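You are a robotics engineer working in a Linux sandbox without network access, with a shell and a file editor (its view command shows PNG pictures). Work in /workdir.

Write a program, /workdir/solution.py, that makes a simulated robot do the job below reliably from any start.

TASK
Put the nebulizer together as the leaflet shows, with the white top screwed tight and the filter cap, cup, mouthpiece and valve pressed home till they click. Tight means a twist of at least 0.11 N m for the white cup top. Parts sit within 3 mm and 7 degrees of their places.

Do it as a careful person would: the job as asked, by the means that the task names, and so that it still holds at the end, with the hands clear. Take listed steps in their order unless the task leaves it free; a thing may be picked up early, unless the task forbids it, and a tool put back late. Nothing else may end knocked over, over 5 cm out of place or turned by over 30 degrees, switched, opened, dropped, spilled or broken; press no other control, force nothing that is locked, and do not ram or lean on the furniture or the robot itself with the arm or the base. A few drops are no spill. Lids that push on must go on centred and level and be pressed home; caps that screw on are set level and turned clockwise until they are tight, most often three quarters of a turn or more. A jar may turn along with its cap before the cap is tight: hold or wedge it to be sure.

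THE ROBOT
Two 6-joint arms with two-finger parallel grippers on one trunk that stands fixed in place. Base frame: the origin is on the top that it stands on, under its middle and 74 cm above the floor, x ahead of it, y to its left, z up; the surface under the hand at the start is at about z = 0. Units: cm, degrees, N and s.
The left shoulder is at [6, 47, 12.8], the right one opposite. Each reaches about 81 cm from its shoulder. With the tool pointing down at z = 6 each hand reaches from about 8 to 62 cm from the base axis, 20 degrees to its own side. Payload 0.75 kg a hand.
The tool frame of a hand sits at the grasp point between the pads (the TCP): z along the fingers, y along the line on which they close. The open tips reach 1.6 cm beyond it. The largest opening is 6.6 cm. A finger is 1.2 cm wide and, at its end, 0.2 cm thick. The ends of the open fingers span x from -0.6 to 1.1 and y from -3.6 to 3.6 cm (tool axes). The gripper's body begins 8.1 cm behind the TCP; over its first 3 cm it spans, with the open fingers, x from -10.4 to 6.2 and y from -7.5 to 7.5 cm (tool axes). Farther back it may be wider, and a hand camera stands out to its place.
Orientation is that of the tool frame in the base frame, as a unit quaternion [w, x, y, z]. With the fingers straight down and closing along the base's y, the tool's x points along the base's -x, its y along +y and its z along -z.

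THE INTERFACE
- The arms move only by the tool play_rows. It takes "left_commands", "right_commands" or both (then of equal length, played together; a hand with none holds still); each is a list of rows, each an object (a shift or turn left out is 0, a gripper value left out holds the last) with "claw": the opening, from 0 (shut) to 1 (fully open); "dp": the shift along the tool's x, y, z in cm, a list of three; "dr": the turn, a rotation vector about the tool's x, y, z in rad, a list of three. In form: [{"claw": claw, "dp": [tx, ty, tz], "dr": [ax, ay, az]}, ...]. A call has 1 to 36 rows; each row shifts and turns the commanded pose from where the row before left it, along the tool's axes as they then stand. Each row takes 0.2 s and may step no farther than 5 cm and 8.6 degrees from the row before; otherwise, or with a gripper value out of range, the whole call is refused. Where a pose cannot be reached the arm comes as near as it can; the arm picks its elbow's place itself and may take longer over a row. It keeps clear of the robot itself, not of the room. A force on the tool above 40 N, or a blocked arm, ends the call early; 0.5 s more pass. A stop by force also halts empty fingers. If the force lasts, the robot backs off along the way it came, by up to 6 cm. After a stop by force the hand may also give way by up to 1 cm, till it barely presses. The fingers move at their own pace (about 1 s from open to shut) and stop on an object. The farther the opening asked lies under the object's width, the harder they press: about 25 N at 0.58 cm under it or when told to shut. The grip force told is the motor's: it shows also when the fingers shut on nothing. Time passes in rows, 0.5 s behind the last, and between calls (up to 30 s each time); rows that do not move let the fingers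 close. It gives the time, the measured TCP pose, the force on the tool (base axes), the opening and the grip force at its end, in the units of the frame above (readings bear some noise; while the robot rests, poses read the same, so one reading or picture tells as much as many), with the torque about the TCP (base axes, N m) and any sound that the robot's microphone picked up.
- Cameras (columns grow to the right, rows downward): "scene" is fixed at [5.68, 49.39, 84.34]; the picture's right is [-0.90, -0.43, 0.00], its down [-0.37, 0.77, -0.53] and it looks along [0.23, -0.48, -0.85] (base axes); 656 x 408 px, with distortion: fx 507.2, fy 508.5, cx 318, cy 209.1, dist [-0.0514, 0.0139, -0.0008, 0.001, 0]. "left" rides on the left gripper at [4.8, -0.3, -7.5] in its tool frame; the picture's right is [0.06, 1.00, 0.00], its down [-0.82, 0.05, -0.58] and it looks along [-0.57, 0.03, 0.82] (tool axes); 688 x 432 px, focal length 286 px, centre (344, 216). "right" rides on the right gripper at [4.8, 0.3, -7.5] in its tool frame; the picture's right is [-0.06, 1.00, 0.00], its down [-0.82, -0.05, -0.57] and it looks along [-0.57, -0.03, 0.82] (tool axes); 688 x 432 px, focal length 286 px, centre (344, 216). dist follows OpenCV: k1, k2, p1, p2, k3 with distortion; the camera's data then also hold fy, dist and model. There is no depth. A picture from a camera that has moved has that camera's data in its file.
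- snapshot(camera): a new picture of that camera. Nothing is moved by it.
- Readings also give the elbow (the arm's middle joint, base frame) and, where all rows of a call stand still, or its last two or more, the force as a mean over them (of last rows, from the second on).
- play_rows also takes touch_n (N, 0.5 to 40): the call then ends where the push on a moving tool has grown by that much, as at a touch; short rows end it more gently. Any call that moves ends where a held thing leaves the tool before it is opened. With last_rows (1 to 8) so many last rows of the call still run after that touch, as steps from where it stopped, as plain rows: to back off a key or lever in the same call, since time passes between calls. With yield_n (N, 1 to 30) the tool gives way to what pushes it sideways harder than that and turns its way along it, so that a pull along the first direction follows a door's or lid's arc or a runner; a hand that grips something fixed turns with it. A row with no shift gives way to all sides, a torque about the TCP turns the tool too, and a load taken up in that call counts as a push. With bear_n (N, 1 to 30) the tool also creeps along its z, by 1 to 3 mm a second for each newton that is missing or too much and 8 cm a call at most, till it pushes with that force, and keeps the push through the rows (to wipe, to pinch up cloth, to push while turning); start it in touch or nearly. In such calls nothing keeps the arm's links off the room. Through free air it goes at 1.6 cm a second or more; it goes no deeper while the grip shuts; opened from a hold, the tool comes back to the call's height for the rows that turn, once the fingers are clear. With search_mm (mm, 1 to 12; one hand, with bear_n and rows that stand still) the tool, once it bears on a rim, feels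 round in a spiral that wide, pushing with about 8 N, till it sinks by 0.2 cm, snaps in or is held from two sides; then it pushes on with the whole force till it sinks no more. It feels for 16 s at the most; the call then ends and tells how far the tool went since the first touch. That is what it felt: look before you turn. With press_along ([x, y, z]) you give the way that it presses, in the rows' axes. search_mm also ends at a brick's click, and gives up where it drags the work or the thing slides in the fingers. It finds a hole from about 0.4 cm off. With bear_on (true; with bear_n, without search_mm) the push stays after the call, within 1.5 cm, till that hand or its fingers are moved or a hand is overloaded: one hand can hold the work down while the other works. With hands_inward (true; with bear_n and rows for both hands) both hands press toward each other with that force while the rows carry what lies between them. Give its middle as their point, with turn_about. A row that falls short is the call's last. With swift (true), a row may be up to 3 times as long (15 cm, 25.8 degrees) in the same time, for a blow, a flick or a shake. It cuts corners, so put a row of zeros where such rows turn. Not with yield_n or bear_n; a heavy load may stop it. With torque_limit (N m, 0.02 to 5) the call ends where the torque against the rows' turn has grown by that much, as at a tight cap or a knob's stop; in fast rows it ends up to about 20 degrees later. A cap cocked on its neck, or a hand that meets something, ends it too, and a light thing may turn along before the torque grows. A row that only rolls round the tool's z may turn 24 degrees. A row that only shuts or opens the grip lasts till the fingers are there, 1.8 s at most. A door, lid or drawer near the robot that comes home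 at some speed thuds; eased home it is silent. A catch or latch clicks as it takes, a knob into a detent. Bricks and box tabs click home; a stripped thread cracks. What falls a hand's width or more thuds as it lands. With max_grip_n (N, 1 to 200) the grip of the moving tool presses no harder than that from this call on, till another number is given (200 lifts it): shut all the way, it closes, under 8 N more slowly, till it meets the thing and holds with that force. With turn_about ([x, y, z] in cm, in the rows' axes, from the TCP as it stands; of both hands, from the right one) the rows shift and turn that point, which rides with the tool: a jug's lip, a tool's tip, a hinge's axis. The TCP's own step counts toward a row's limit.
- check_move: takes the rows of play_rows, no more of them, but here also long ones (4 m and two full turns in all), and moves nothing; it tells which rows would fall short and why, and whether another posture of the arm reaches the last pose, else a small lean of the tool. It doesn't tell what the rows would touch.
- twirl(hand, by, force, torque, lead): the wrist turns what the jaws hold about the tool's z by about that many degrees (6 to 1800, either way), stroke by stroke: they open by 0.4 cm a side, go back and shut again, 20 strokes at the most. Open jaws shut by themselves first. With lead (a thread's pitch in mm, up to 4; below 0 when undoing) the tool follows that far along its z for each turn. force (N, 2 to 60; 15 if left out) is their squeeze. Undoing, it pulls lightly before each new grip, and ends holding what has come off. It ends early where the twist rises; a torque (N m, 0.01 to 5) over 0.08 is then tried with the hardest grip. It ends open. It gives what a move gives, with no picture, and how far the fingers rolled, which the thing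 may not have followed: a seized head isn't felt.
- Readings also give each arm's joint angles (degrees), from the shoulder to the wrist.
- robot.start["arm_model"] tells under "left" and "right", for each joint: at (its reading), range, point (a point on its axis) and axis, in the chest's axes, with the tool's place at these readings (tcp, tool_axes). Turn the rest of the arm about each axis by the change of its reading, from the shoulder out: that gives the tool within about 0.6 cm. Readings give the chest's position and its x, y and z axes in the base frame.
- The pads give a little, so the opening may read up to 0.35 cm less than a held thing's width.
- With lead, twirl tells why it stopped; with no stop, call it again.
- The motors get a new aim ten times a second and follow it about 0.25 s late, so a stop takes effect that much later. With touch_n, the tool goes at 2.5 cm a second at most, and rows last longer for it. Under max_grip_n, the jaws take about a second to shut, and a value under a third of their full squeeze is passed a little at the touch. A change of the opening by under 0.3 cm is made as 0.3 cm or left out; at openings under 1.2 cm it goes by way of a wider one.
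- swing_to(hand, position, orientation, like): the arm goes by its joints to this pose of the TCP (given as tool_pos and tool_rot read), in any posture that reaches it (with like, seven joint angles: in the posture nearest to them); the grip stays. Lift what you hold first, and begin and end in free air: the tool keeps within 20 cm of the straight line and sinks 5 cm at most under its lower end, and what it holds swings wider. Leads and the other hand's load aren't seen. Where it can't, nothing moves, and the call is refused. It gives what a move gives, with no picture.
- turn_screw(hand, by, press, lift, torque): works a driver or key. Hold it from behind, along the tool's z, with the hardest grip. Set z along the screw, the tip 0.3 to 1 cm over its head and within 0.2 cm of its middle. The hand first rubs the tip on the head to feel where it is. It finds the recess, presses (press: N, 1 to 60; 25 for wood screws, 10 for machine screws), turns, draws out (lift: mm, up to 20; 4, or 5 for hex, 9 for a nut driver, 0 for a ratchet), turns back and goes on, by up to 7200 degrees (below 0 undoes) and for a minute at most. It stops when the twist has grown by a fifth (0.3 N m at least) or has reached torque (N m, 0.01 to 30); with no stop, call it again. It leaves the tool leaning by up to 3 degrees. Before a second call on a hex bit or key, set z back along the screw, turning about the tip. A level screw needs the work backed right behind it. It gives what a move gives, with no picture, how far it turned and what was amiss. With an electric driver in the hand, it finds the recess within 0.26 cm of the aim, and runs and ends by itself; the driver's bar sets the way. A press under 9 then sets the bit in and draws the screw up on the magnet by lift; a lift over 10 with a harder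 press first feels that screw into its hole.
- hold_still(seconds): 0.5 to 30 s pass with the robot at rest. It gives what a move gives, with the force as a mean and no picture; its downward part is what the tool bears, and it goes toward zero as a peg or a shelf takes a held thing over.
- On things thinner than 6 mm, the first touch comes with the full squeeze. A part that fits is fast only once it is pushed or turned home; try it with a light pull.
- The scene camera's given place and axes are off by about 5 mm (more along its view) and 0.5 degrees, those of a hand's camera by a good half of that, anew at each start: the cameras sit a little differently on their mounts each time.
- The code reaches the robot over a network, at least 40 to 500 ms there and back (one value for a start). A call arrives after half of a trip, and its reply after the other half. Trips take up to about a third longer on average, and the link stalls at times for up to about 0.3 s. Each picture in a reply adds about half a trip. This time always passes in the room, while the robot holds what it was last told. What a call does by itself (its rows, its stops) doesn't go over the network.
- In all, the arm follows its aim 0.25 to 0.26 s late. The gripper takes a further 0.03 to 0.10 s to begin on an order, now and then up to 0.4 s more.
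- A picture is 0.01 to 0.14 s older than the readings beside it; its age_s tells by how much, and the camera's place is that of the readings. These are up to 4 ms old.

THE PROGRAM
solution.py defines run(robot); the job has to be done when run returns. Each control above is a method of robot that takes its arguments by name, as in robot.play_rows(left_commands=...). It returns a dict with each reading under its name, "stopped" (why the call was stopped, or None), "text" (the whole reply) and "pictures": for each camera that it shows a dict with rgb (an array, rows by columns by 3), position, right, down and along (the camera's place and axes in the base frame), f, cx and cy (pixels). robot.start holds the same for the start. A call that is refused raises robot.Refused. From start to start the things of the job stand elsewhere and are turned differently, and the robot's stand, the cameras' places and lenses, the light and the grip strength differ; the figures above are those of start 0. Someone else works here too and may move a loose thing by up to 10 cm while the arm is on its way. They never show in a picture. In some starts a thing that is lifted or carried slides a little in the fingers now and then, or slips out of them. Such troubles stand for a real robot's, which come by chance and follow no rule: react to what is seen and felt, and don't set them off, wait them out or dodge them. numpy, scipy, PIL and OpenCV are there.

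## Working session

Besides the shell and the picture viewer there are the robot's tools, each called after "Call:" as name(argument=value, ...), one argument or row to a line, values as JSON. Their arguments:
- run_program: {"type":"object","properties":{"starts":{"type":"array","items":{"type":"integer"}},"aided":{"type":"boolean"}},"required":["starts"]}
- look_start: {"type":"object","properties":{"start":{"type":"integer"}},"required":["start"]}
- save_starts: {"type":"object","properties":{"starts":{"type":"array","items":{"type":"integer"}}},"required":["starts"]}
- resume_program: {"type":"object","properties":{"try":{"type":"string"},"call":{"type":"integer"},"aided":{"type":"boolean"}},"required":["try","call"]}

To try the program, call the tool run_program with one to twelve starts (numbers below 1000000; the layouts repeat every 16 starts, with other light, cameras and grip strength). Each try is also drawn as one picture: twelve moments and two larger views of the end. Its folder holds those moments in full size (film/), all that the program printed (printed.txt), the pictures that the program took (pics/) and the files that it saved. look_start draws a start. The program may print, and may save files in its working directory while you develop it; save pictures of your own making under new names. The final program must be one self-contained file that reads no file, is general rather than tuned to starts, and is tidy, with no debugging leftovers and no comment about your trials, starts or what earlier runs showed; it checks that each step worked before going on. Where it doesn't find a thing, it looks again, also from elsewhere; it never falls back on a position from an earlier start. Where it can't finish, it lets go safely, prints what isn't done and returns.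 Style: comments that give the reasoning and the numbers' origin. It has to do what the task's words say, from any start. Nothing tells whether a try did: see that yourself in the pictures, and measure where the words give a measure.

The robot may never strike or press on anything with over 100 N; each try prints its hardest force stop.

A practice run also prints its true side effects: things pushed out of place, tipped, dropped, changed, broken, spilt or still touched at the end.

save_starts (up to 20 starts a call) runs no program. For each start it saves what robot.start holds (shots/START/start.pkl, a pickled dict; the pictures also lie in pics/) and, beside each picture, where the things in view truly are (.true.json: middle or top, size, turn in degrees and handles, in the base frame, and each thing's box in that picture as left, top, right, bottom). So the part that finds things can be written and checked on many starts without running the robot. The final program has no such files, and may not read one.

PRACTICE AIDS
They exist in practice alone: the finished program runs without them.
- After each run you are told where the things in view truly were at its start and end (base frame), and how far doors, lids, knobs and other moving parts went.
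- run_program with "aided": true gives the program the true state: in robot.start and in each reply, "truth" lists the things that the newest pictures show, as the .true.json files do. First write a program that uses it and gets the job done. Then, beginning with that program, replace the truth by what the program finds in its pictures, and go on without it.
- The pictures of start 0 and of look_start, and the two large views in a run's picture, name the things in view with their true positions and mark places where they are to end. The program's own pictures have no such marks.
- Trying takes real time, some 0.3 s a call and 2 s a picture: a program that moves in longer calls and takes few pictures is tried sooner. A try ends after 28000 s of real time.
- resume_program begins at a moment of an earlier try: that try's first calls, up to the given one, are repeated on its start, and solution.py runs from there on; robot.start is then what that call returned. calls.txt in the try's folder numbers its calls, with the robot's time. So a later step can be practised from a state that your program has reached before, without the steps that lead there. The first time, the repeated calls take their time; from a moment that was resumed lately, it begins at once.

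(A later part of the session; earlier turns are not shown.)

```bash
cd /workdir && cat src/80_job.py
```

```text
# --------------------------------------------------------------------------
# The job.
# --------------------------------------------------------------------------

JOSTLED = (0.15, 0.15, 0, 0, 0, 1)   # how far the work may shift a light thing on the table


def standing_guise(name, dropped):
    """The mouthpiece's spout is sought only once its tube is found."""
    shape = mouthpiece_shape() if name == "mouthpiece" else PARTS[name].shape
    lean = 5 if dropped else 0.05
    return Guise(shape, [np.eye(4)], 0.15, 1.5, 8, (0.3, 0.3, 0.25, lean, lean, 6), dropped)


def fallen_guise(name):
    shape, stances = fallen_shape(name), []
    for tilt, roll in FALLS[name]:
        pose = turn("x", tilt) @ turn("z", roll) @ shift(0, 0, -PARTS[name].height / 2)
        yaws = range(0, 360 if tilt < 180 else PARTS[name].period or 1, 15)
        stances += [turn("z", yaw) @ Body(shape, pose).resting(0) for yaw in yaws]
    return Guise(shape, stances, 0.3, 2.5, 30, (0.3, 0.3, 0.3, 7, 7, 7), True)


class Bench:
    """Gets the hands about, and keeps track of where everything is."""

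    def __init__(self, robot):
        self.arms = [Arm(robot, "left"), Arm(robot, "right")]
        self.world = World(robot, self.arms, [*FURNITURE, *PARTS])
        self.things = self.world.things
        self.furniture = dict(FURNITURE)   # the compressor's shape grows with each part
        self.parked = set()
        self.missed = {}      # things that a picture did not show, and where they should be
        self.unseen = set()   # parts that were let go, and that no picture has shown since
        self.sought = set()   # things that were looked for since the last part went home
        for arm in self.arms:
            self.world.find_mount(arm, robot.start["pictures"][arm.side])

    def seat(self, name, above=0.0):
        return self.things["compressor"].pose @ shift(*PARTS[name].seat) @ shift(0, 0, above)

    # ---- Getting about ----

    def safe_height(self, arm):
        """For the TCP: the fingertips or the load pass 3 cm above all but the leaflet."""
        tops = [self.furniture["compressor"].hull(),
                *(self.things[name].hull() for name in PARTS if name in self.things),
                *(room.hull() for room in self.world.reserved.values())]
        hanging = arm.load.hull()[:, 2].max() if arm.load else 0
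        return np.concatenate(tops)[:, 2].max() + 3 + max(hanging, 2)

    def park(self, arm):
        """Draws the hand back to before its shoulder."""
        if arm not in self.parked:
            arm.travel(hand_at(arm.shoulder + (20, 0, 9), 0, 0), self.safe_height(arm))
            self.parked.add(arm)

    def go(self, arm, pose):
        for other in self.arms:
            if other is not arm:
                self.park(other)
        self.parked.discard(arm)
        arm.travel(arm.raised(pose), self.safe_height(arm))

    # ---- Looking ----

    @staticmethod
    def enough(name):
        return PARTS[name].enough if name in PARTS else 0.58

    def look(self, arm):
        """Takes a picture and checks all that should be in it."""
        view = self.world.view(arm)
        for name in [*FURNITURE, *PARTS]:
            if name in self.things and self.things[name] is not arm.fence:
                share = self.world.check(arm, view, name, self.enough(name) - 0.05)
                if share is not None:
                    view.shares[name] = share
                    self.missed.pop(name, None)
                    if share < 0.35:   # as much as chance edges give
                        self.miss(name)
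                    elif self.sees(name, view):
                        self.unseen.discard(name)
        log('   look', arm.side, ' '.join(f'{k[:5]}={v:.2f}' for k, v in view.shares.items())); keep(self, arm, view)  #DEV
        return view

    def miss(self, name):
        self.missed[name] = self.things[name].pose[:3, 3]

    def sees(self, name, *views):
        return np.mean([view.shares.get(name, 0) for view in views]) >= self.enough(name) - 0.05

    def look_at(self, point, distance, slant=0, aside=0):
        arm, pose = best_viewpoint(self.world, point, distance, slant, aside)
        self.go(arm, pose)
        if arm.width < WIDEST - 0.5 and not arm.load:
            arm.jaws(WIDEST)
        return arm, self.look(arm)

    def look_round(self, name, distance, slant=0, asides=(-25, 25, 0)):
        """Pictures of a known thing from several sides."""
        views = []
        for aside in asides:
            views.append(self.look_at(self.things[name].pose[:3, 3], distance, slant, aside)[1])
            if name in self.missed:
                break
        return views

    def search(self, arm, view, name, middle, half, dropped=False):
        """Looks for a thing in one picture. A part that was dropped may lean or lie,
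        and it may have landed on the compressor or even part way on its seat."""
        if name in FURNITURE:
            yaws = {"compressor": range(0, 360, 10),
                    "leaflet": range(-126, -53, 6)}.get(name, range(0, 90, 10))
            standing = Guise(self.furniture[name], [turn("z", yaw) for yaw in yaws], 0.8, 4, 8,
                             (0.8, 0.8, 0.03, 0.05, 0.05, 6), False)
            haunts = [(standing, (*middle[:2], 0), half)]
        else:
            standing, low = standing_guise(name, dropped), (*middle[:2], 0.25)
            haunts = [(standing, low, half)]   # 0.25 will do for a tray and for the table
            if dropped:
                part, fallen = PARTS[name], fallen_guise(name)
                deck = carry(self.things["compressor"].pose, DECK * UP)
                haunts += [(fallen, low, half), (standing, deck, 8), (fallen, deck, 8)]
                haunts += [(standing, self.seat(name, height)[:3, 3], 1)
                           for height in np.arange(0, part.proud + part.entry + 0.2, 0.45)]
        if not self.world.search(arm, view, name, haunts, self.enough(name)):
            return False
        self.missed.pop(name, None)
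        if name == "mouthpiece" and self.things[name].shape is standing.shape:
            self.find_spout([view])
        return True

    def find(self, name, around):
        """Looks for a thing round a point, and then ever farther afield, till pictures
        from other sides bear a find out. Returns whether it is found."""
        log('-- find', name, around)  #DEV
        self.sought.add(name)
        self.things.pop(name, None)
        if name in PARTS and np.hypot(*(self.seat(name)[:3, 3] - around)[:2]) < 4:
            around = self.reserve_seat(name)
        distance, half, asides = (22, 12, (-30, 30)) if name in PARTS else (32, 16, (25,))
        spots = list(lattice((18, 32, 46), range(-45, 46, 15), [0]))   # all that the hands reach
        if name in PARTS:
            spots.append(carry(self.things["compressor"].pose, DECK * UP))
        spots.sort(key=lambda spot: np.hypot(*(spot - around)[:2]))
        for point, aside in [(around, 0), (around, -45), *product(spots, [0])]:
            self.missed[name] = around
            with suppress(OutOfReach):
                arm, view = self.look_at(point, distance, aside=aside)
                if self.search(arm, view, name, point, half, dropped=True):
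                    views = self.look_round(name, distance - 2, asides=asides)
                    if self.sees(name, *views) and name not in self.missed:
                        report(self, name)  #DEV
                        self.world.reserved.pop(name, None)
                        return True
            self.things.pop(name, None)
        self.missed[name] = around
        return False

    def reserve_seat(self, name):
        """A part that was lost over its seat may stand on it, loose and cocked. Keeps the
        hands out of that room, and returns its middle."""
        part, room = PARTS[name], Shape()
        height = part.proud + part.entry + part.height
        room.tube(0, height, SOLID, np.hypot(*part.shape.hull()[:, :2].T).max() + 0.5)
        self.world.reserved[name] = Body(room, self.seat(name))
        return self.seat(name, height / 2)[:3, 3]

    def survey(self):
        """Finds the trays, one before each arm, what is on them, the compressor between
        them and the leaflet behind it. Each search begins halfway out in the hands' reach.
        A part that is not seen now is sought later."""
        self.survey_tray("right tray", -24, list(PARTS)[3:])
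        if not self.find("compressor", np.array([31.0, 0, 3])):
            raise Trouble("the compressor was not found")
        self.find("leaflet", self.things["compressor"].pose[:3, 3] + (12, 0, 0))
        for arm in self.arms:
            arm.fence = self.things.get("leaflet")
        self.survey_tray("left tray", 24, list(PARTS)[:3])

    def survey_tray(self, tray, y, names):
        middle = np.array([30.0, y, 0])
        if self.find(tray, middle):
            middle = self.things[tray].pose[:3, 3]
        for aside in (0, -40, 40):
            if not set(names) <= set(self.things):
                arm, view = self.look_at(middle, 24, aside=aside)
                for name in names:
                    if name not in self.things and not self.search(arm, view, name, middle, 8):
                        self.missed[name] = middle
        if {tray, "mouthpiece"} <= set(self.things) and "mouthpiece" in names:   # it is on a peg
            peg = (inverse(self.things[tray].pose) @ self.things["mouthpiece"].pose)[:3, 3]
            self.things[tray].shape = self.things[tray].shape.joined(peg_shape(), peg)

    def find_spout(self, views):
        """Turns the mouthpiece to where its spout stands out most from what lies beside it."""
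        body, spout = self.things["mouthpiece"], spout_shape()
        body.shape = mouthpiece_shape()

        def contrast(pose):   # chance edges give 0.3
            steps = [view.contrasts(Body(spout, pose), (0.5, 0, -0.5), self.things.values())
                     for view in views]
            return np.sum(np.abs(np.concatenate(steps)) - 0.3)
        body.pose = max((body.pose @ turn("z", yaw) for yaw in range(0, 360, 2)), key=contrast)
        body.shape = PARTS["mouthpiece"].shape
        self.world.renew(self.world.slots["mouthpiece"][5:], [2])

    def find_foot(self, views):
        """Turns the cup to where the bevels of its square foot lie on thin bright lines."""
        cup, foot, yaws = self.things["cup"], foot_shape(), np.arange(0, 90, 0.5)
        scores = np.array([
            np.mean([view.contrasts(Body(foot, cup.pose @ turn("z", yaw)), (-0.5, 1, -0.5)).mean()
                     for view in views]) for yaw in yaws])
        peak = np.maximum(scores - scores.max() / 2, 0) @ np.exp(4j * np.radians(yaws))
        cup.pose = cup.pose @ turn("z", np.angle(peak, deg=True) / 4)
        self.world.renew(self.world.slots["cup"][5:], [0.1])

    def track(self, arm):
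        """Looks round, and finds how the held part sits in the fingers."""
        view, load = self.look(arm), arm.load
        local = copy.copy(view)
        local.pose = inverse(arm.tool) @ view.pose
        others = [Body(body.shape, inverse(arm.tool) @ body.pose) for body in self.things.values()]

        def fitted(slide, swing):
            seen = Body(load.shape, shift(*PINCH - slide * arm.tool[2, :3]) @ turn("y", swing)
                        @ shift(*-PINCH) @ load.settled)
            lever = lever_of(seen.pose[:3, 3] - PINCH)
            doubt = lever @ spread(0.06, 0.03, 0.08, 0.7, 1.5, 0.7) @ lever.T
            if load.name == "mouthpiece":   # its spout shows how far it has rolled on the pads
                doubt[3:, 3:] += 2.5 ** 2 * np.outer(seen.pose[:3, 2], seen.pose[:3, 2])
            local.fit(seen, doubt, others)
            return local.agreement(seen, others, 1.0)[0], seen.pose
        (share, pose), boldness = fitted(0, 0), 0
        # It may have slid down between the pads, or have swung about them. The bolder the
        # guess, the better it must fit. Too little of a thin part shows to tell a small swing.
        slides, swings = np.arange(-0.6, 1.7, 0.2), np.outer(np.arange(4, 41, 4), (-1, 1)).ravel()
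        for guesses, gain, thin in ((product([0], (-3, 3)), 0.05, ("filter", "baffle")),
                                    (product(slides, [0]), 0.1, ()),
                                    (product(slides, swings[:6]), 0.15, ("filter",)),
                                    (product(slides, swings[6:]), 0.2, ("filter",))):
            needed = max(share - boldness + gain, 0.7)
            if needed < 0.92 and load.name not in thin:
                other = max((fitted(*guess) for guess in guesses), key=lambda fit: fit[0])
                log('   wide track', gain, round(share, 2), round(other[0], 2), step_between(load.pose, other[1]))  #DEV
                if other[0] > needed:
                    (share, pose), boldness = other, gain
                    load.settled = pose
        log('   track', round(share, 2), step_between(load.pose, pose), 'w', arm.width, arm.reply[arm.side + '_gripper_force'])  #DEV
        if share > 0.45:
            load.pose = pose
        keep(self, arm, view)  #DEV
        return view


class Job(Bench):
    """Puts the parts on the compressor."""

    def __init__(self, robot):
        super().__init__(robot)
        self.fitted = []
        self.twists = []     # the torques read while the top was turned
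        self.tight = False

    def holder(self):
        return next((arm for arm in self.arms if arm.load), None)

    def watch(self, arm, name):
        """Looks, and breaks off if a thing that the hand is about to work among is gone."""
        view = self.look(arm)
        if {name, "compressor", *(set(PARTS) - self.sought)} & set(self.missed):
            raise Trouble("something has been moved")
        return view

    def pick(self, arm, name, grasp, yaw=0.0):
        """Takes a part; `grasp` is the tool's pose in the part's frame."""
        part, body = PARTS[name], self.things[name]

        def above(height):
            return shift(0, 0, height) @ body.pose @ grasp
        # The last picture from above the part comes with the fingertips still clear of it.
        tips = carry(above(0), PINCH)[2]
        head = body.hull()[:, 2].max() - tips
        self.go(arm, above(max(head + 3, 7.5 - tips)))
        arm.jaws(opening(name))
        for height in (head + 1.3, 0.6, 0, None):
            if not self.sees(name, self.watch(arm, name)):
                self.miss(name)
                raise Trouble(f"the {name} is not as it was seen")
            if height is not None:
                arm.move(above(height), pace=0.8)
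                log('   miss', step_between(above(height), arm.tool))  #DEV
        report(self, name)  #DEV
        arm.jaws(0, max_grip_n=part.grip)
        log('   shut', arm.width, arm.reply[arm.side + '_gripper_force'])  #DEV
        if not 0.55 * part.width < arm.width < part.width + 0.4:
            self.miss(name)
< truncated lines 299-403 >
...ompressor" not in self.missed:
            arm.travel(arm.raised(above(part.entry + 2.5) @ shift(0, -4.5, 0)), 0)
            views.append(self.track(arm))
        if not any(self.sees("compressor", view) for view in views):
            self.miss("compressor")
        for height in (1.8, 1.1, 0.65, 0.35):
            if "compressor" in self.missed:
                raise Trouble("the compressor has been moved")
            if not self.can_place(arm):
                raise Trouble(f"the {name} has swung too far in the fingers")
            arm.move(above(part.entry + height), pace=0.8)
            self.track(arm)
            log('   miss', step_between(above(part.entry + height), arm.tool))  #DEV
        arm.line_up(above(part.entry + 0.35))
        log('   lined', step_between(above(part.entry + height), arm.tool))  #DEV
        for height in np.linspace(part.entry, 0, int(part.entry / 0.7) + 2)[1:]:
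            arm.move(above(height), pace=0.25, free=False)
            log('   in', round(height, 2), step_between(above(height), arm.tool), arm.reply[arm.side + '_force'])  #DEV
            if too_high(height) > 0.8:
                break
        final = not part.period or abs(wrapped(load.yaw, part.period)) < 1
        if final and not arm.clicked:   # with little more than friction takes, to force nothing
            arm.bear_down(12, too_high(0) + 2 * part.proud)
        else:
            arm.relax()
        self.world.loosen("compressor", JOSTLED)
        self.track(arm)
        log('   rest', step_between(above(0), arm.tool))  #DEV
        snug = 1.15 if name == "mouthpiece" else 0.5   # from this height on it may bind
        if too_high(0) > snug and not arm.clicked:
            load.refusals += 1
            if name == "cup":   # its square foot has 4 degrees of play: try to either side
                load.pose = load.pose @ turn("z", 5 * load.refusals * (-1) ** load.refusals)
                load.settled = load.pose
            raise Trouble(f"the {name} does not go in")
        if final and name in CLICKING and not arm.clicked:
            arm.bear_down(40, part.proud + 0.7)
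            log('   pushed', step_between(above(0), arm.tool))  #DEV
        if final and name == "mouthpiece":   # the push may turn it, or the compressor under it
            for _ in range(3):
                self.world.loosen("compressor", JOSTLED)
                self.track(arm)
                log('   twist', step_between(above(0), arm.tool))  #DEV
                if abs(step_between(above(0), arm.tool)[5]) < 2:
                    break
                arm.move(above(too_high(0) - 0.2), free=False)
                arm.relax()
        loose = 0 if final else too_high(0)   # unpushed, the mouthpiece sticks where it is let go
        self.expect(name, arm.tool @ load.pose, 0 if arm.clicked else part.proud + loose)
        self.release(arm)
        report(self, name)  #DEV
        return final

    def expect(self, name, pose, height):
        """Has the next pictures look for the part on its seat, turned like `pose`."""
        seat = self.seat(name, height)
        body = Body(PARTS[name].shape, seat @ turn("z", heading((inverse(seat) @ pose)[:, 0])))
        self.world.loosen("compressor", JOSTLED)
        doubt = (0.08, 0.08, 0.2 if height else 0.1, 1.5, 1.5, 2)
        self.world.put(name, body, doubt, base="compressor")
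        self.unseen.add(name)

    def press(self, name):
        """Presses a part from above with the fingertips: till it clicks, or if it has
        clicked already, just enough to set it level."""
        part, (width, depth) = PARTS[name], CLICKING[name]
        proud, force = (0, 25) if self.fast(name) else (part.proud, 45)
        head = self.seat(name, part.height)[:3, 3]
        arm, yaw, pitch = best_reach(self.world, head, width, [0], name)
        log('press', name, arm.side, pitch)  #DEV
        # Leaning fingertips touch a flat top with their lower corners.
        touch = np.array([0.05 + 0.04 * min(pitch, 10) * (depth == 0), 0, 0.1 - depth])

        def above(height):
            rim = carry(self.things[name].pose, part.height * UP)
            rim[2] = self.seat(name, proud + part.height + height)[2, 3]
            return hand_at(rim, yaw, pitch) @ shift(*-touch)
        self.go(arm, above(depth + 2.8))
        self.watch(arm, name)
        arm.jaws(width, max_grip_n=200)
        for height in (1.7, 1.0, 0.45):
            arm.move(above(depth + height), pace=0.6)
            self.look(arm)
            log('   miss', step_between(above(depth + height), arm.tool))  #DEV
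        arm.line_up(above(depth + 0.45))
        arm.move(above(0), pace=0.3)
        log('   on', step_between(above(0), arm.tool))  #DEV
        arm.bear_down(force, proud + 0.35 + max(step_between(above(0), arm.tool)[2], 0))
        self.expect(name, self.things[name].pose, 0 if self.fast(name) else proud)
        arm.rise(depth + 2.5)
        arm.jaws(WIDEST)
        self.look(arm)
        report(self, name)  #DEV
        if not self.fast(name):
            raise Trouble(f"the {name} did not click")

    def square(self):
        """Looks at the seated mouthpiece from above, since it may have rolled on the pads
        unseen. If that has used up over half of the task's 7 degrees, turns it back."""
        name, hold = "mouthpiece", 3.85   # just above the spout
        arm, yaw, pitch = best_reach(self.world, self.seat(name, hold)[:3, 3], WIDEST,
                                     [-15, 15], name)

        def at(angle, height):
            return hand_at(self.seat(name, hold + height)[:3, 3], yaw + angle, pitch)
        self.go(arm, at(0, 4))
        arm.jaws(WIDEST)
        for strokes_left in (3, 2, 1, 0):
            self.world.loosen(name, (0, 0, 0, 0, 0, 3))
            for height in (2.7, 1.4):
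                arm.move(at(0, height), pace=0.8)
                self.watch(arm, name)
            askew = heading((inverse(self.seat(name)) @ self.things[name].pose)[:, 0])
            log('   askew', round(askew, 1), arm.side, pitch); report(self, name); report(self, 'compressor')  #DEV
            if abs(askew) < 4 or not strokes_left:
                break
            swing = np.clip(askew / 2, -15, 15)
            arm.move(at(swing, 0), pace=0.6)
            arm.jaws(0, max_grip_n=PARTS[name].grip)
            arm.move(at(-swing, 0), free=False)
            log('   squared', arm.width, arm.reply[arm.side + '_torque'])  #DEV
            arm.relax()
            arm.jaws(WIDEST)
            self.expect(name, self.things[name].pose @ turn("z", -swing), 0)   # the pads slip some

    def screw(self):
        """Turns the top clockwise, stroke by stroke, till it is tight.

        The cup's square foot keeps the cup from turning along, and a push from above keeps
        the compressor from it. Torque readings scatter by 0.025 N m, so the top counts as
        tight once a mean of them passes the task's 0.11 N m by four standard errors."""
        swing = 54   # to either side; the thread has two turns of 3 mm, and up to one is idle
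        arm, yaw, pitch = best_reach(self.world, self.seat("top", 0.8)[:3, 3], WIDEST,
                                     [-swing, 0, swing], "top")
        log('screw', arm.side, pitch)  #DEV

        def at(angle, height):
            return hand_at(self.seat("top", 0.8 + height)[:3, 3], yaw + angle, pitch)
        self.go(arm, at(swing, 5.5))
        arm.jaws(WIDEST)
        for height in (3, 0.6):
            self.watch(arm, "top")
            arm.move(at(swing, height), pace=0.8)
        for _ in range(14):   # over four turns
            self.watch(arm, "top")
            arm.move(at(swing, 0), pace=0.6)
            level = step_between(at(swing, 0), arm.tool)[2]
            log('   miss', step_between(at(swing, 0), arm.tool))  #DEV
            arm.jaws(0, max_grip_n=12)
            angle = swing
            while angle > -swing and not self.tight:
                angle -= 12 if self.gain(1) < 0.06 and self.gain(3) < 0.04 else 2.5
                arm.move(at(angle, level + 0.3 * (angle - swing) / 360), free=False, push=6)
                self.twists.append(-arm.tool[:3, 2] @ arm.reply[arm.side + "_torque"])
                self.tight = any(self.gain(count) > 0.11 + 0.1 / count ** 0.5
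                                 for count in (2, 4, 8))
                log('   turn', angle, '%.3f %.3f' % (self.twists[-1], self.gain(1)), step_between(at(angle, 0), arm.tool), arm.width, arm.reply[arm.side + '_gripper_force'])  #DEV
            arm.relax()
            arm.jaws(WIDEST)
            self.world.loosen("top", (0.05, 0.05, 0.15, 1, 1, 0))
            self.world.loosen("compressor", JOSTLED)
            self.look(arm)
            report(self, 'top')  #DEV
            if self.tight:
                break
            arm.follow([arm.joints_for(at(back, 0.6)) for back in np.arange(angle, swing + 1, 6)])
        arm.rise(4.5)
        self.look(arm)
        if not self.tight:
            raise Trouble("the top did not get tight")

    def gain(self, count):
        """By how much the last torques exceed those of the first two strokes, which are
        little but the wrist's friction."""
        return np.mean(self.twists[-count:]) - np.median(self.twists[:18]) if self.twists else 0

    def sits(self, name, play=0.0):
        """Whether the part's middle is within the task's 3 mm and 7 degrees of its place,
        or no more than `play` above that."""
        part = PARTS[name]
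        middle = shift(0, 0, part.height / 2)
        off = inverse(self.seat(name) @ middle) @ self.things[name].pose @ middle
        log('   off', name, off[:3, 3], round(tilt_of(off), 1), round(heading(off[:, 0]), 1))  #DEV
        # No part gets below its stop. It only seems so if a fit mixes up a rim's two edges.
        off[2, 3] -= np.clip(off[2, 3], -0.5, play)
        return (name not in self.missed and np.linalg.norm(off[:3, 3]) < 0.3 and tilt_of(off) < 7
                and (not part.period or abs(wrapped(heading(off[:, 0]), part.period)) < 7))

    def fast(self, name):
        return self.tight if name == "top" else any(arm.clicked for arm in self.arms)

    def find_missed(self, name):
        """Finds what the work on this part needs, and what else may have got in its way."""
        for other in [*FURNITURE, *PARTS]:
            needed = other in (name, "compressor")
            if other in self.missed and (needed or not (other in self.sought or self.holder())):
                if not self.find(other, self.missed[other]) and needed:
                    raise Hopeless(f"the {other} was not found")

    def fit(self, name):
        """One attempt to bring a part home from wherever it is."""
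        part = PARTS[name]
        play = 1.5 * part.proud
        self.find_missed(name)
        if not (self.holder() or self.fast(name) or self.sits(name, play) or self.bring(name)):
            self.stand_up(name)
            return
        arm = self.holder()
        # A part that was refused five times cannot lie in the fingers as it seems to.
        if arm and (arm.load.refusals == 5 or not self.can_place(arm)):
            self.set_down(arm)
            return
        if arm and not self.place(arm):
            return
        if not self.fast(name):
            self.confirm(name, play)
            if name == "top":
                self.screw()
            if name in CLICKING:
                self.press(name)
        elif name == "valve" or (name in CLICKING and not self.sits(name)):
            self.press(name)   # the valve and the mouthpiece can click while still a little cocked
        if name == "mouthpiece":
            self.square()
        self.confirm(name)
        del self.things[name]
        self.furniture["compressor"] = self.furniture["compressor"].joined(part.shape, part.seat)
        self.things["compressor"].shape = self.furniture["compressor"]
        self.fitted.append(name)
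        self.sought -= set(self.things)
        for arm in self.arms:
            arm.clicked = False

    def confirm(self, name, play=0.0):
        """Makes sure that the part sits; heights show best in slanting pictures.
        A click or a rising twist vouches for a part that is hard to make out."""
        for aside in (-30, 30, 0, None):
            if self.sits(name, play) and (self.fast(name) or name not in self.unseen):
                return
            if aside is not None:
                if self.fast(name):   # begin afresh, lest one bad fit lead to the next
                    self.expect(name, self.things[name].pose, 0)
                else:
                    self.world.loosen(name, (0.1, 0.1, 0.2, 1, 1, 2))
                self.look_at(self.things[name].pose[:3, 3], 19, slant=abs(aside) + 5, aside=aside)
                report(self, name)  #DEV
        if name in self.unseen:
            self.miss(name)
        raise Trouble(f"the {name} does not sit right")

    def recover(self, name):
        """After a mishap: eases off, frees the fingers, and notes a part that has fallen."""
        for arm in set(self.arms) - self.parked:
            with suppress(Trouble):
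                arm.relax()
                if arm.load and arm.clicked:   # lifting it now would lift the compressor
                    self.expect(name, arm.tool @ arm.load.pose, 0)
                    self.release(arm)
            if not arm.load:
                arm.jaws(min(arm.width + 0.6, WIDEST))
            if not (name in self.things or self.holder()):
                self.missed.setdefault(name, arm.tool[:3, 3] * (1, 1, 0))

    def assemble(self):
        self.survey()
        for name in self.things: report(self, name)  #DEV
        for name in PARTS:
            cause = Trouble(f"the {name} could not be stood up")
            for _ in range(14):   # enough to take a part anew twice, with five tries each time
                log('== fit', name, _)  #DEV
                try:
                    self.fit(name)
                except Trouble as trouble:
                    print(name, 'TROUBLE', trouble); log('TROUBLE', trouble)  #DEV
                    cause = trouble
                    self.recover(name)
                if name in self.fitted or isinstance(cause, Hopeless):
                    break
            if name not in self.fitted:
                raise cause

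    def withdraw(self):
        """Puts back what a hand still holds, and draws both hands clear."""
        for arm in sorted(self.arms, key=lambda arm: arm in self.parked):
            if arm.load:
                with suppress(Trouble):
                    self.set_down(arm)
            with suppress(Trouble):
                self.park(arm)


def run(robot):
    job = Job(robot)
    try:
        job.assemble()
        print("The nebulizer is put together.")
    except Trouble as trouble:
        undone = ", ".join(name for name in PARTS if name not in job.fitted)
        print(f"Stopped, because {trouble}. Not fitted: {undone}.")
    job.withdraw()
```

```bash
cd /workdir && sed -n 295,410p src/80_job.py
```

```text
        arm.jaws(0, max_grip_n=part.grip)
        log('   shut', arm.width, arm.reply[arm.side + '_gripper_force'])  #DEV
        if not 0.55 * part.width < arm.width < part.width + 0.4:
            self.miss(name)
            raise Trouble(f"the fingers did not get hold of the {name}")
        del self.things[name]
        pose = inverse(arm.tool) @ body.pose
        pose[1, 3] -= carry(pose, carry(grasp, PINCH) * UP)[1]   # the fingers centre it
        shape = squeezed_filter_shape(arm.width, pose[1, :3]) if name == "filter" else body.shape
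        arm.load = Load(name, shape, pose, yaw)
        arm.move(shift(0, 0, 3) @ arm.tool, pace=0.6, free=False)
        for other in self.things:
            self.world.loosen(other, JOSTLED)
        self.track(arm)
        arm.load.settled = arm.load.pose

    def release(self, arm):
        load, arm.load = arm.load, None
        head = carry(arm.tool, load.hull())[:, 2].max() - carry(arm.tool, PINCH)[2]
        arm.jaws(opening(load.name))
        self.look(arm)
        arm.rise(head + 1.5)
        self.look(arm)

    def set_down(self, arm):
        """Puts the held part on a tray."""
        load = arm.load
        pose = best_putting(self.world, load.name, [(0, arm, inverse(load.pose))])[2]
        log('set down', load.name, arm.side, 180 - round(tilt_of(pose @ inverse(load.pose))), round(tilt_of(pose)), pose[:3, 3])  #DEV

        def above(height):
            return shift(0, 0, height) @ pose @ inverse(load.pose)
        self.go(arm, above(4))
        self.track(arm)
        for height in (1.5, 0.5, 0):
            arm.move(above(height), pace=0.5, free=height > 0)
        self.missed[load.name] = pose[:3, 3]   # it may yet topple or roll
        self.release(arm)

    def stand_up(self, name):
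        """Takes a part that has fallen or is hemmed in, and puts it on a tray."""
        arm, grasp, _ = best_putting(self.world, name, holds_on(self.world, name))
        log('stand up', name, arm.side, round(tilt_of(self.things[name].pose)), 180 - round(tilt_of(self.things[name].pose @ grasp)), round(tilt_of(_)))  #DEV
        self.pick(arm, name, grasp)
        self.set_down(arm)

    def study(self, name):
        """Finds out all about a standing part's pose that its seat asks for."""
        body = self.things[name]
        if body.pose[2, 3] < DECK + 0.5 and tilt_of(body.pose) < 8:   # it is on a level floor
            rim = shift(0, 0, PARTS[name].height)   # of which the pictures tell most
            self.world.loosen(name, tilt_of(body.pose) * np.array([0.04, 0.04, 0.04, 0, 0, 0]))
            body.pose = upright(body.pose @ rim) @ inverse(rim)
            self.world.renew(self.world.slots[name][3:5], [0.3, 0.3])
        else:   # it may be cocked on its seat or peg
            self.world.loosen(name, (0.1, 0.1, 0.2, 3, 3, 0))
        if name == "cup":   # its foot shows only from low down
            self.find_foot(self.look_round(name, 18, slant=42))
        if name == "mouthpiece":
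            self.find_spout(self.look_round(name, 21, asides=(-35, 35)))
        if name in self.missed:
            raise Trouble(f"the {name} has been moved")
        report(self, name)  #DEV

    def bring(self, name):
        """Takes the part so that it can go on its seat; returns False if it lies too badly.
        If no hand can turn the mouthpiece far enough on the way, it is first set there
        turned, and then taken again."""
        body = self.things[name]
        # Off its peg the mouthpiece hardly balances, so it is also taken as it leans on its spout.
        if tilt_of(body.pose) > (50 if name == "mouthpiece" else 8):
            return False
        if tilt_of(body.pose) < 25:
            self.study(name)
        seat = self.seat(name, PARTS[name].proud)
        _, arm, grasp, place = best_grasp(self.world, name, body.pose, [seat])
        if arm is None and name == "mouthpiece":
            halfway = [pose for pose in (seat @ turn("z", yaw) for yaw in range(45, 360, 45))
                       if best_grasp(self.world, name, pose, [seat])[0] < 3]
            _, arm, grasp, place = best_grasp(self.world, name, body.pose, halfway)
        if arm is None:
            return False
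        log('   plan', round(_, 2), arm.side, round(180 - tilt_of(grasp)), round(tilt_of(body.pose)))  #DEV
        self.pick(arm, name, grasp, heading((inverse(seat) @ place)[:, 0]))
        if name == "mouthpiece":   # it will be held upright
            arm.load.shape = PARTS[name].shape
        return True

    def can_place(self, arm):
        """Whether the hand still gets to the seat, though its load may have swung."""
        load, part = arm.load, PARTS[arm.load.name]
        tool = self.seat(load.name, part.proud) @ turn("z", load.yaw) @ inverse(load.pose)
        joints = arm.joints_for(shift(0, 0, part.entry + 1) @ tool)
        return self.world.clearance(carry(tool, PALM)) > 0 and arm.can_hold(joints, 10, 0)

    def place(self, arm):
        """Sets the held part on its seat, pushes it home if it clicks, and lets go.
        Returns False if it is only set there to be taken again."""
        load, name, part = arm.load, arm.load.name, PARTS[arm.load.name]

        def above(height):
            return self.seat(name, part.proud + height) @ turn("z", load.yaw) @ inverse(load.pose)

        def too_high(height):
            return step_between(above(height), arm.tool)[2]
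        # From either side the part does not hide its seat.
        self.go(arm, above(part.entry + 2.5) @ shift(0, 4.5, 0))
        views = [self.track(arm)]
        if "compressor" not in self.missed:
            arm.travel(arm.raised(above(part.entry + 2.5) @ shift(0, -4.5, 0)), 0)
            views.append(self.track(arm))
        if not any(self.sees("compressor", view) for view in views):
            self.miss("compressor")
        for height in (1.8, 1.1, 0.65, 0.35):
            if "compressor" in self.missed:
                raise Trouble("the compressor has been moved")
```

```bash
cd /workdir && wc -l /tmp/old.txt /tmp/new.txt; cat dev/e11.py; cat dev/build.py; cat dev/u2.py; python3 dev/build.py dev/e11.py; ls runs | tail -20
```

```text
  65 /tmp/old.txt
  61 /tmp/new.txt
 126 total

# test hook: the mouthpiece is put on turned by a few degrees
_bring = Job.bring
def bring(self, name):
    ok = _bring(self, name)
    if ok and name == 'mouthpiece' and abs(self.holder().load.yaw) < 1:
        self.bias = [-9, -6, 6, 9][int(self.world.robot.start['pictures']['left']['f'] * 100) % 4]; log('BIAS', self.bias)
    return ok
Job.bring = bring
_seat = Job.seat; _place = Job.place; _expect = Job.expect
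def place(self, arm):
    b = getattr(self, 'bias', 0)
    self.seat = lambda name, above=0.0: _seat(self, name, above) @ turn('z', b)
    try: return _place(self, arm)
    finally: del self.seat; self.bias = 0
Job.place = place
"""python3 dev/build.py [main.py ...]  -> solution.py ; with --final strips #DEV lines"""
import sys,glob
final='--final' in sys.argv; extra=[a for a in sys.argv[1:] if not a.startswith('--')]
files=sorted(glob.glob('/workdir/src/[0-9]*.py'))+([] if final else ['/workdir/dev/rec.py'])+extra
s=''.join(open(f).read() for f in files)
if final: s=''.join(l for l in s.splitlines(True) if '#DEV' not in l)
open('/workdir/solution.py','w').write(s.rstrip('\n')+'\n'); compile(s,'solution.py','exec'); print(len(s.splitlines()),'lines')
from lib import *
import re
for run in sys.argv[1:]:
    L=pickle.load(open(f'../runs/{run}/log.pkl','rb')); print(run)
    for a in [int(x) for x in re.findall(r'\[(\d+)\]    squared',open(f'../runs/{run}/log.txt').read())]:
      side='left' if 'left_commands' in L[a][1] else 'right'
      for i in range(a-2,a+4):
        T={NAMES.get(t['name']):t for t in L[i][2].get('truth') or []}; r=L[i][2]
        if side+'_tool_rot' not in r: continue
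        w,x,y,z=r[side+'_tool_rot']; R=Rotation.from_quat([x,y,z,w]).as_matrix()
        print('  ',i,'hand %.1f'%heading(R[:,1]),[T[n]['yaw'] if n in T else None for n in ('compressor','cup','top','mouthpiece')],r.get(side+'_torque'),r[side+'_force'],r[side+'_width'],r[side+'_gripper_force'])
      print()
2138 lines
039_start183
039_start184
039_start186
039_start187
040_start232
040_start233
040_start234
040_start235
040_start236
040_start237
040_start238
040_start239
040_start240
040_start241
040_start242
040_start243
043_start161
043_start232
043_start238
043_start239
```

```bash
pkill -f sb.py; sleep 1; pgrep -af sb.py; echo done
```

```text
done
```

Call:
run_program(
  starts=[232,161,238,239],
  aided=true,
)

```text
start 232: the program ran to its end; ended at 840 s after 560 calls; force stops 0; side effects: none; picture: runs/044_start232/film.png
truly, at the start (base frame, cm): nebulizer compressor middle [39.6, 2.4, 4.6], turned -173.0 degrees; air filter middle [28.4, 29.3, 1.4], turned -73.0 degrees; green baffle middle [27.9, -13.7, 2.9], turned -80.0 degrees; blue filter cap middle [30.5, 22.6, 1.6], turned -73.0 degrees; nebulizer cup middle [36.1, 27.9, 3.3], turned -73.0 degrees; white cup top middle [35.3, -12.6, 2.1], turned -80.0 degrees; clear mouthpiece middle [35.8, -20.4, 2.7], turned -80.0 degrees; orange valve middle [28.5, -21.2, 1.3], turned -80.0 degrees; gray peg tray middle [32.5, -16.9, 1.0], turned -80.0 degrees; small gray tray middle [32.8, 26.9, 0.6], turned -73.0 degrees; nebulizer leaflet middle [62.2, 4.3, 13.3], turned -88.0 degrees
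truly, at the end (base frame, cm): nebulizer compressor middle [37.7, 2.5, 4.6], turned 178.0 degrees; green baffle middle [34.3, 2.7, 12.3], turned -52.0 degrees; blue filter cap middle [42.2, 2.3, 9.0], turned -126.0 degrees; nebulizer cup middle [34.2, 2.6, 10.7], turned -90.0 degrees; white cup top middle [34.2, 2.6, 14.2], turned -87.0 degrees; clear mouthpiece middle [34.3, 4.0, 16.1], turned 177.0 degrees; orange valve middle [34.2, 2.6, 18.6], turned -23.0 degrees; blue pajama top middle [33.7, 56.9, 3.0], its own corners (two of the hem, then the upper outer ends) [[36.2, 57.9, 1.2], [33.9, 58.7, 0.1], [27.5, 65.5, 0.1], [36.7, 47.0, 1.6]], the middle of its top edge [28.7, 54.9, 0.2], 22% lying open; small gray tray middle [32.8, 26.9, 0.6], turned -73.0 degrees; gray peg tray middle [32.5, -16.9, 1.0], turned -80.0 degrees
valve TROUBLE the valve does not go in
The nebulizer is put together.

start 161: the program ran to its end; ended at 1492 s after 753 calls; force stops 1, the hardest at 40 N; side effects: none; picture: runs/044_start161/film.png
truly, at the start (base frame, cm): nebulizer compressor middle [32.7, 7.8, 4.6], turned 77.0 degrees; air filter middle [28.2, 34.0, 1.4], turned -93.0 degrees; green baffle middle [33.4, -13.4, 2.9], turned -98.0 degrees; blue filter cap middle [27.9, 27.0, 1.6], turned -93.0 degrees; nebulizer cup middle [35.0, 30.1, 3.3], turned -93.0 degrees; white cup top middle [40.7, -14.8, 2.1], turned -98.0 degrees; clear mouthpiece middle [38.7, -22.3, 2.7], turned -98.0 degrees; orange valve middle [31.6, -20.8, 1.3], turned -98.0 degrees; gray peg tray middle [36.7, -18.0, 1.0], turned -98.0 degrees; nebulizer leaflet middle [58.0, 17.6, 13.3], turned -94.0 degrees; small gray tray middle [31.6, 30.3, 0.6], turned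 -93.0 degrees
truly, at the end (base frame, cm): nebulizer compressor middle [34.9, 10.4, 4.6], turned 77.0 degrees; blue filter cap middle [33.9, 6.0, 9.0], turned -178.0 degrees; white cup top middle [35.7, 13.8, 14.2], turned -35.0 degrees; clear mouthpiece middle [37.1, 13.5, 16.1], turned 76.0 degrees; orange valve middle [35.7, 13.8, 18.6], turned -59.0 degrees; blue pajama top middle [33.7, 61.9, 3.0], its own corners (two of the hem, then the upper outer ends) [[36.2, 62.9, 1.2], [33.9, 63.7, 0.1], [27.5, 70.5, 0.1], [36.7, 52.0, 1.6]], the middle of its top edge [28.7, 59.9, 0.2], 22% lying open; small gray tray middle [31.6, 30.3, 0.6], turned -93.0 degrees; gray peg tray middle [37.1, -17.8, 1.0], turned -99.0 degrees
top TROUBLE the top does not go in
mouthpiece TROUBLE the mouthpiece is not as it was seen
mouthpiece TROUBLE the mouthpiece is not as it was seen
mouthpiece TROUBLE the mouthpiece is not as it was seen
mouthpiece TROUBLE the mouthpiece is not as it was seen
mouthpiece TROUBLE the mouthpiece does not sit right
mouthpiece TROUBLE the left hand met something
The nebulizer is put together.

start 238: the program ran to its end; ended at 886 s after 531 calls; force stops 0; side effects: none; picture: runs/044_start238/film.png
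truly, at the start (base frame, cm): nebulizer compressor middle [38.9, 7.0, 4.6], turned 148.0 degrees; air filter middle [27.6, 33.0, 1.4], turned -95.0 degrees; green baffle middle [28.3, -14.1, 2.9], turned -85.0 degrees; blue filter cap middle [27.0, 26.0, 1.6], turned -95.0 degrees; nebulizer cup middle [34.3, 28.9, 3.3], turned -95.0 degrees; white cup top middle [35.8, -13.8, 2.1], turned -85.0 degrees; clear mouthpiece middle [35.5, -21.5, 2.7], turned -85.0 degrees; orange valve middle [28.2, -21.6, 1.3], turned -85.0 degrees; gray peg tray middle [32.6, -17.8, 1.0], turned -85.0 degrees; small gray tray middle [30.8, 29.2, 0.6], turned -95.0 degrees; nebulizer leaflet middle [60.9, 12.8, 13.3], turned -89.0 degrees
truly, at the end (base frame, cm): nebulizer compressor middle [38.3, 7.5, 4.6], turned 146.0 degrees; blue filter cap middle [42.0, 5.0, 9.0], turned -151.0 degrees; white cup top middle [35.4, 9.5, 14.2], turned -35.0 degrees; clear mouthpiece middle [36.2, 10.6, 16.2], turned 145.0 degrees; orange valve middle [35.4, 9.5, 18.6], turned -11.0 degrees; blue pajama top middle [33.7, 61.9, 3.0], its own corners (two of the hem, then the upper outer ends) [[36.2, 62.9, 1.2], [33.9, 63.7, 0.1], [27.5, 70.5, 0.1], [36.7, 52.0, 1.6]], the middle of its top edge [28.6, 59.9, 0.2], 22% lying open; small gray tray middle [30.8, 29.2, 0.6], turned -95.0 degrees; gray peg tray middle [32.5, -17.8, 1.0], turned -86.0 degrees
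The nebulizer is put together.

start 239: the program ran to its end; ended at 920 s after 537 calls; force stops 0; side effects: none; picture: runs/044_start239/film.png
truly, at the start (base frame, cm): nebulizer compressor middle [40.0, -6.3, 4.6], turned -104.0 degrees; air filter middle [29.2, 21.2, 1.4], turned -78.0 degrees; green baffle middle [32.7, -27.6, 2.9], turned -111.0 degrees; blue filter cap middle [30.5, 14.3, 1.6], turned -78.0 degrees; nebulizer cup middle [36.7, 19.1, 3.3], turned -78.0 degrees; white cup top middle [39.6, -30.7, 2.1], turned -111.0 degrees; clear mouthpiece middle [35.9, -37.5, 2.7], turned -111.0 degrees; orange valve middle [29.3, -34.4, 1.3], turned -111.0 degrees; small gray tray middle [33.3, 18.4, 0.6], turned -78.0 degrees; gray peg tray middle [35.0, -32.8, 1.0], turned -111.0 degrees; nebulizer leaflet middle [61.2, -8.2, 13.3], turned -86.0 degrees
truly, at the end (base frame, cm): nebulizer compressor middle [39.3, -6.8, 4.6], turned -107.0 degrees; green baffle middle [38.3, -10.1, 12.3], turned -38.0 degrees; blue filter cap middle [40.6, -2.5, 9.0], turned -129.0 degrees; nebulizer cup middle [38.2, -10.2, 10.7], turned -17.0 degrees; white cup top middle [38.2, -10.2, 14.2], turned -51.0 degrees; clear mouthpiece middle [36.9, -9.7, 16.1], turned -110.0 degrees; orange valve middle [38.2, -10.2, 18.6], turned -45.0 degrees; blue pajama top middle [33.7, 46.9, 3.0], its own corners (two of the hem, then the upper outer ends) [[36.2, 47.9, 1.2], [33.9, 48.7, 0.1], [27.5, 55.5, 0.1], [36.7, 37.0, 1.6]], the middle of its top edge [28.6, 44.9, 0.2], 22% lying open; gray peg tray middle [34.9, -32.9, 1.0], turned -112.0 degrees; small gray tray middle [33.3, 18.4, 0.6], turned -78.0 degrees
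cap TROUBLE something has been moved
The nebulizer is put together.
```

```bash
cd /workdir && for r in 232 161 238 239; do echo == $r; grep -E "askew|squared|BIAS|twist" runs/044_start$r/log.txt | cut -c1-170; done; cd dev; python3 u2.py 044_start232 044_start161 044_start238 044_start239
```

```text
== 232
[377] BIAS -9
[418]    twist [ 0.05  0.02 -0.53 -0.15  0.67 -3.69]
[421]    twist [ 0.01  0.   -0.51 -0.07  0.14 -0.87]
[455]    askew -9.7 left 5
[458]    squared 2.68 [-0.36, -0.15, -0.11]
[464]    askew -0.6 left 5
== 161
[558] BIAS -9
[596]    twist [-0.16  0.02 -1.17 -0.25  0.19  0.21]
[625] BIAS -9
[670]    twist [-0.11  0.09 -0.37 -0.7  -1.41 -0.93]
[680]    askew -0.9 left 0
== 238
[358] BIAS -9
[408]    twist [ 0.11 -0.13 -0.24  2.64  2.93 -1.93]
[444]    askew -5.4 left 0
[447]    squared 2.67 [-0.25, -0.05, -0.08]
[453]    askew -0.1 left 0
== 239
[391] BIAS -9
[421]    twist [-0.19  0.02 -0.45  0.52 -1.56  2.32]
[424]    twist [-0.11  0.06 -0.4  -0.16 -0.98  0.88]
[458]    askew -8.3 right 0
[461]    squared 2.68 [0.35, -0.15, -0.14]
[467]    askew -3.1 right 0
044_start232
   456 hand 32.4 [176.0, -95.0, -92.0, 166.0] [0.09, 0.01, 0.03] [8.8, -14.6, 3.8] 6.58 0.1
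   457 hand 32.3 [176.0, -95.0, -92.0, 166.0] [0.32, 0.24, 0.01] [11.8, -17.7, 5.0] 2.68 22.9
   458 hand 41.8 [177.0, -91.0, -88.0, 176.0] [-0.36, -0.15, -0.11] [-7.2, 11.6, -16.9] 2.68 22.0
   459 hand 41.8 [176.0, -91.0, -88.0, 175.0] [0.19, 0.01, 0.03] [-5.3, 6.1, -2.3] 2.68 22.4
   460 hand 41.8 [176.0, -91.0, -88.0, 175.0] [0.31, 0.12, 0.04] [-5.6, 6.5, -3.6] 6.58 0.1
   461 hand 37.1 [176.0, -91.0, -88.0, 175.0] [-0.22, -0.17, 0.02] [-12.5, 17.2, -8.9] 6.58 0.1

044_start161
044_start238
   445 hand 35.7 [145.0, -127.0, -39.0, 139.0] [0.29, 0.13, 0.05] [12.2, -15.3, 4.2] 6.6 0.0
   446 hand 35.5 [145.0, -127.0, -39.0, 139.0] [-0.15, 0.02, -0.05] [7.9, -10.1, 1.0] 2.67 22.9
   447 hand 40.6 [145.0, -124.0, -36.0, 144.0] [-0.25, -0.05, -0.08] [1.0, -1.3, 0.6] 2.67 22.9
   448 hand 40.7 [145.0, -124.0, -36.0, 144.0] [0.35, 0.19, 0.04] [7.0, -8.8, 6.0] 2.67 21.9
   449 hand 40.7 [145.0, -124.0, -36.0, 144.0] [0.18, 0.08, 0.03] [3.2, -4.4, 3.3] 6.57 0.0
   450 hand 38.1 [145.0, -124.0, -36.0, 144.0] [-0.21, -0.16, 0.03] [-11.4, 13.0, -7.7] 6.57 0.1

044_start239
   459 hand 132.9 [-107.0, -19.0, -54.0, -115.0] [-0.2, 0.23, 0.0] [13.5, 14.6, 6.4] 6.56 0.1
   460 hand 132.6 [-107.0, -19.0, -54.0, -115.0] [0.18, -0.02, 0.02] [6.5, 6.9, -0.4] 2.69 24.9
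   461 hand 140.4 [-107.0, -17.0, -51.0, -110.0] [0.35, -0.15, -0.14] [-12.7, -12.9, -5.5] 2.68 24.3
   462 hand 140.6 [-107.0, -16.0, -51.0, -110.0] [0.0, 0.05, -0.02] [0.6, 1.7, 0.8] 2.68 24.4
   463 hand 140.6 [-107.0, -16.0, -51.0, -110.0] [0.2, -0.06, 0.0] [-0.6, -1.5, -3.1] 6.58 0.2
   464 hand 136.7 [-107.0, -16.0, -51.0, -110.0] [0.27, -0.18, 0.02] [-11.5, -14.3, -9.4] 6.58 0.1
```

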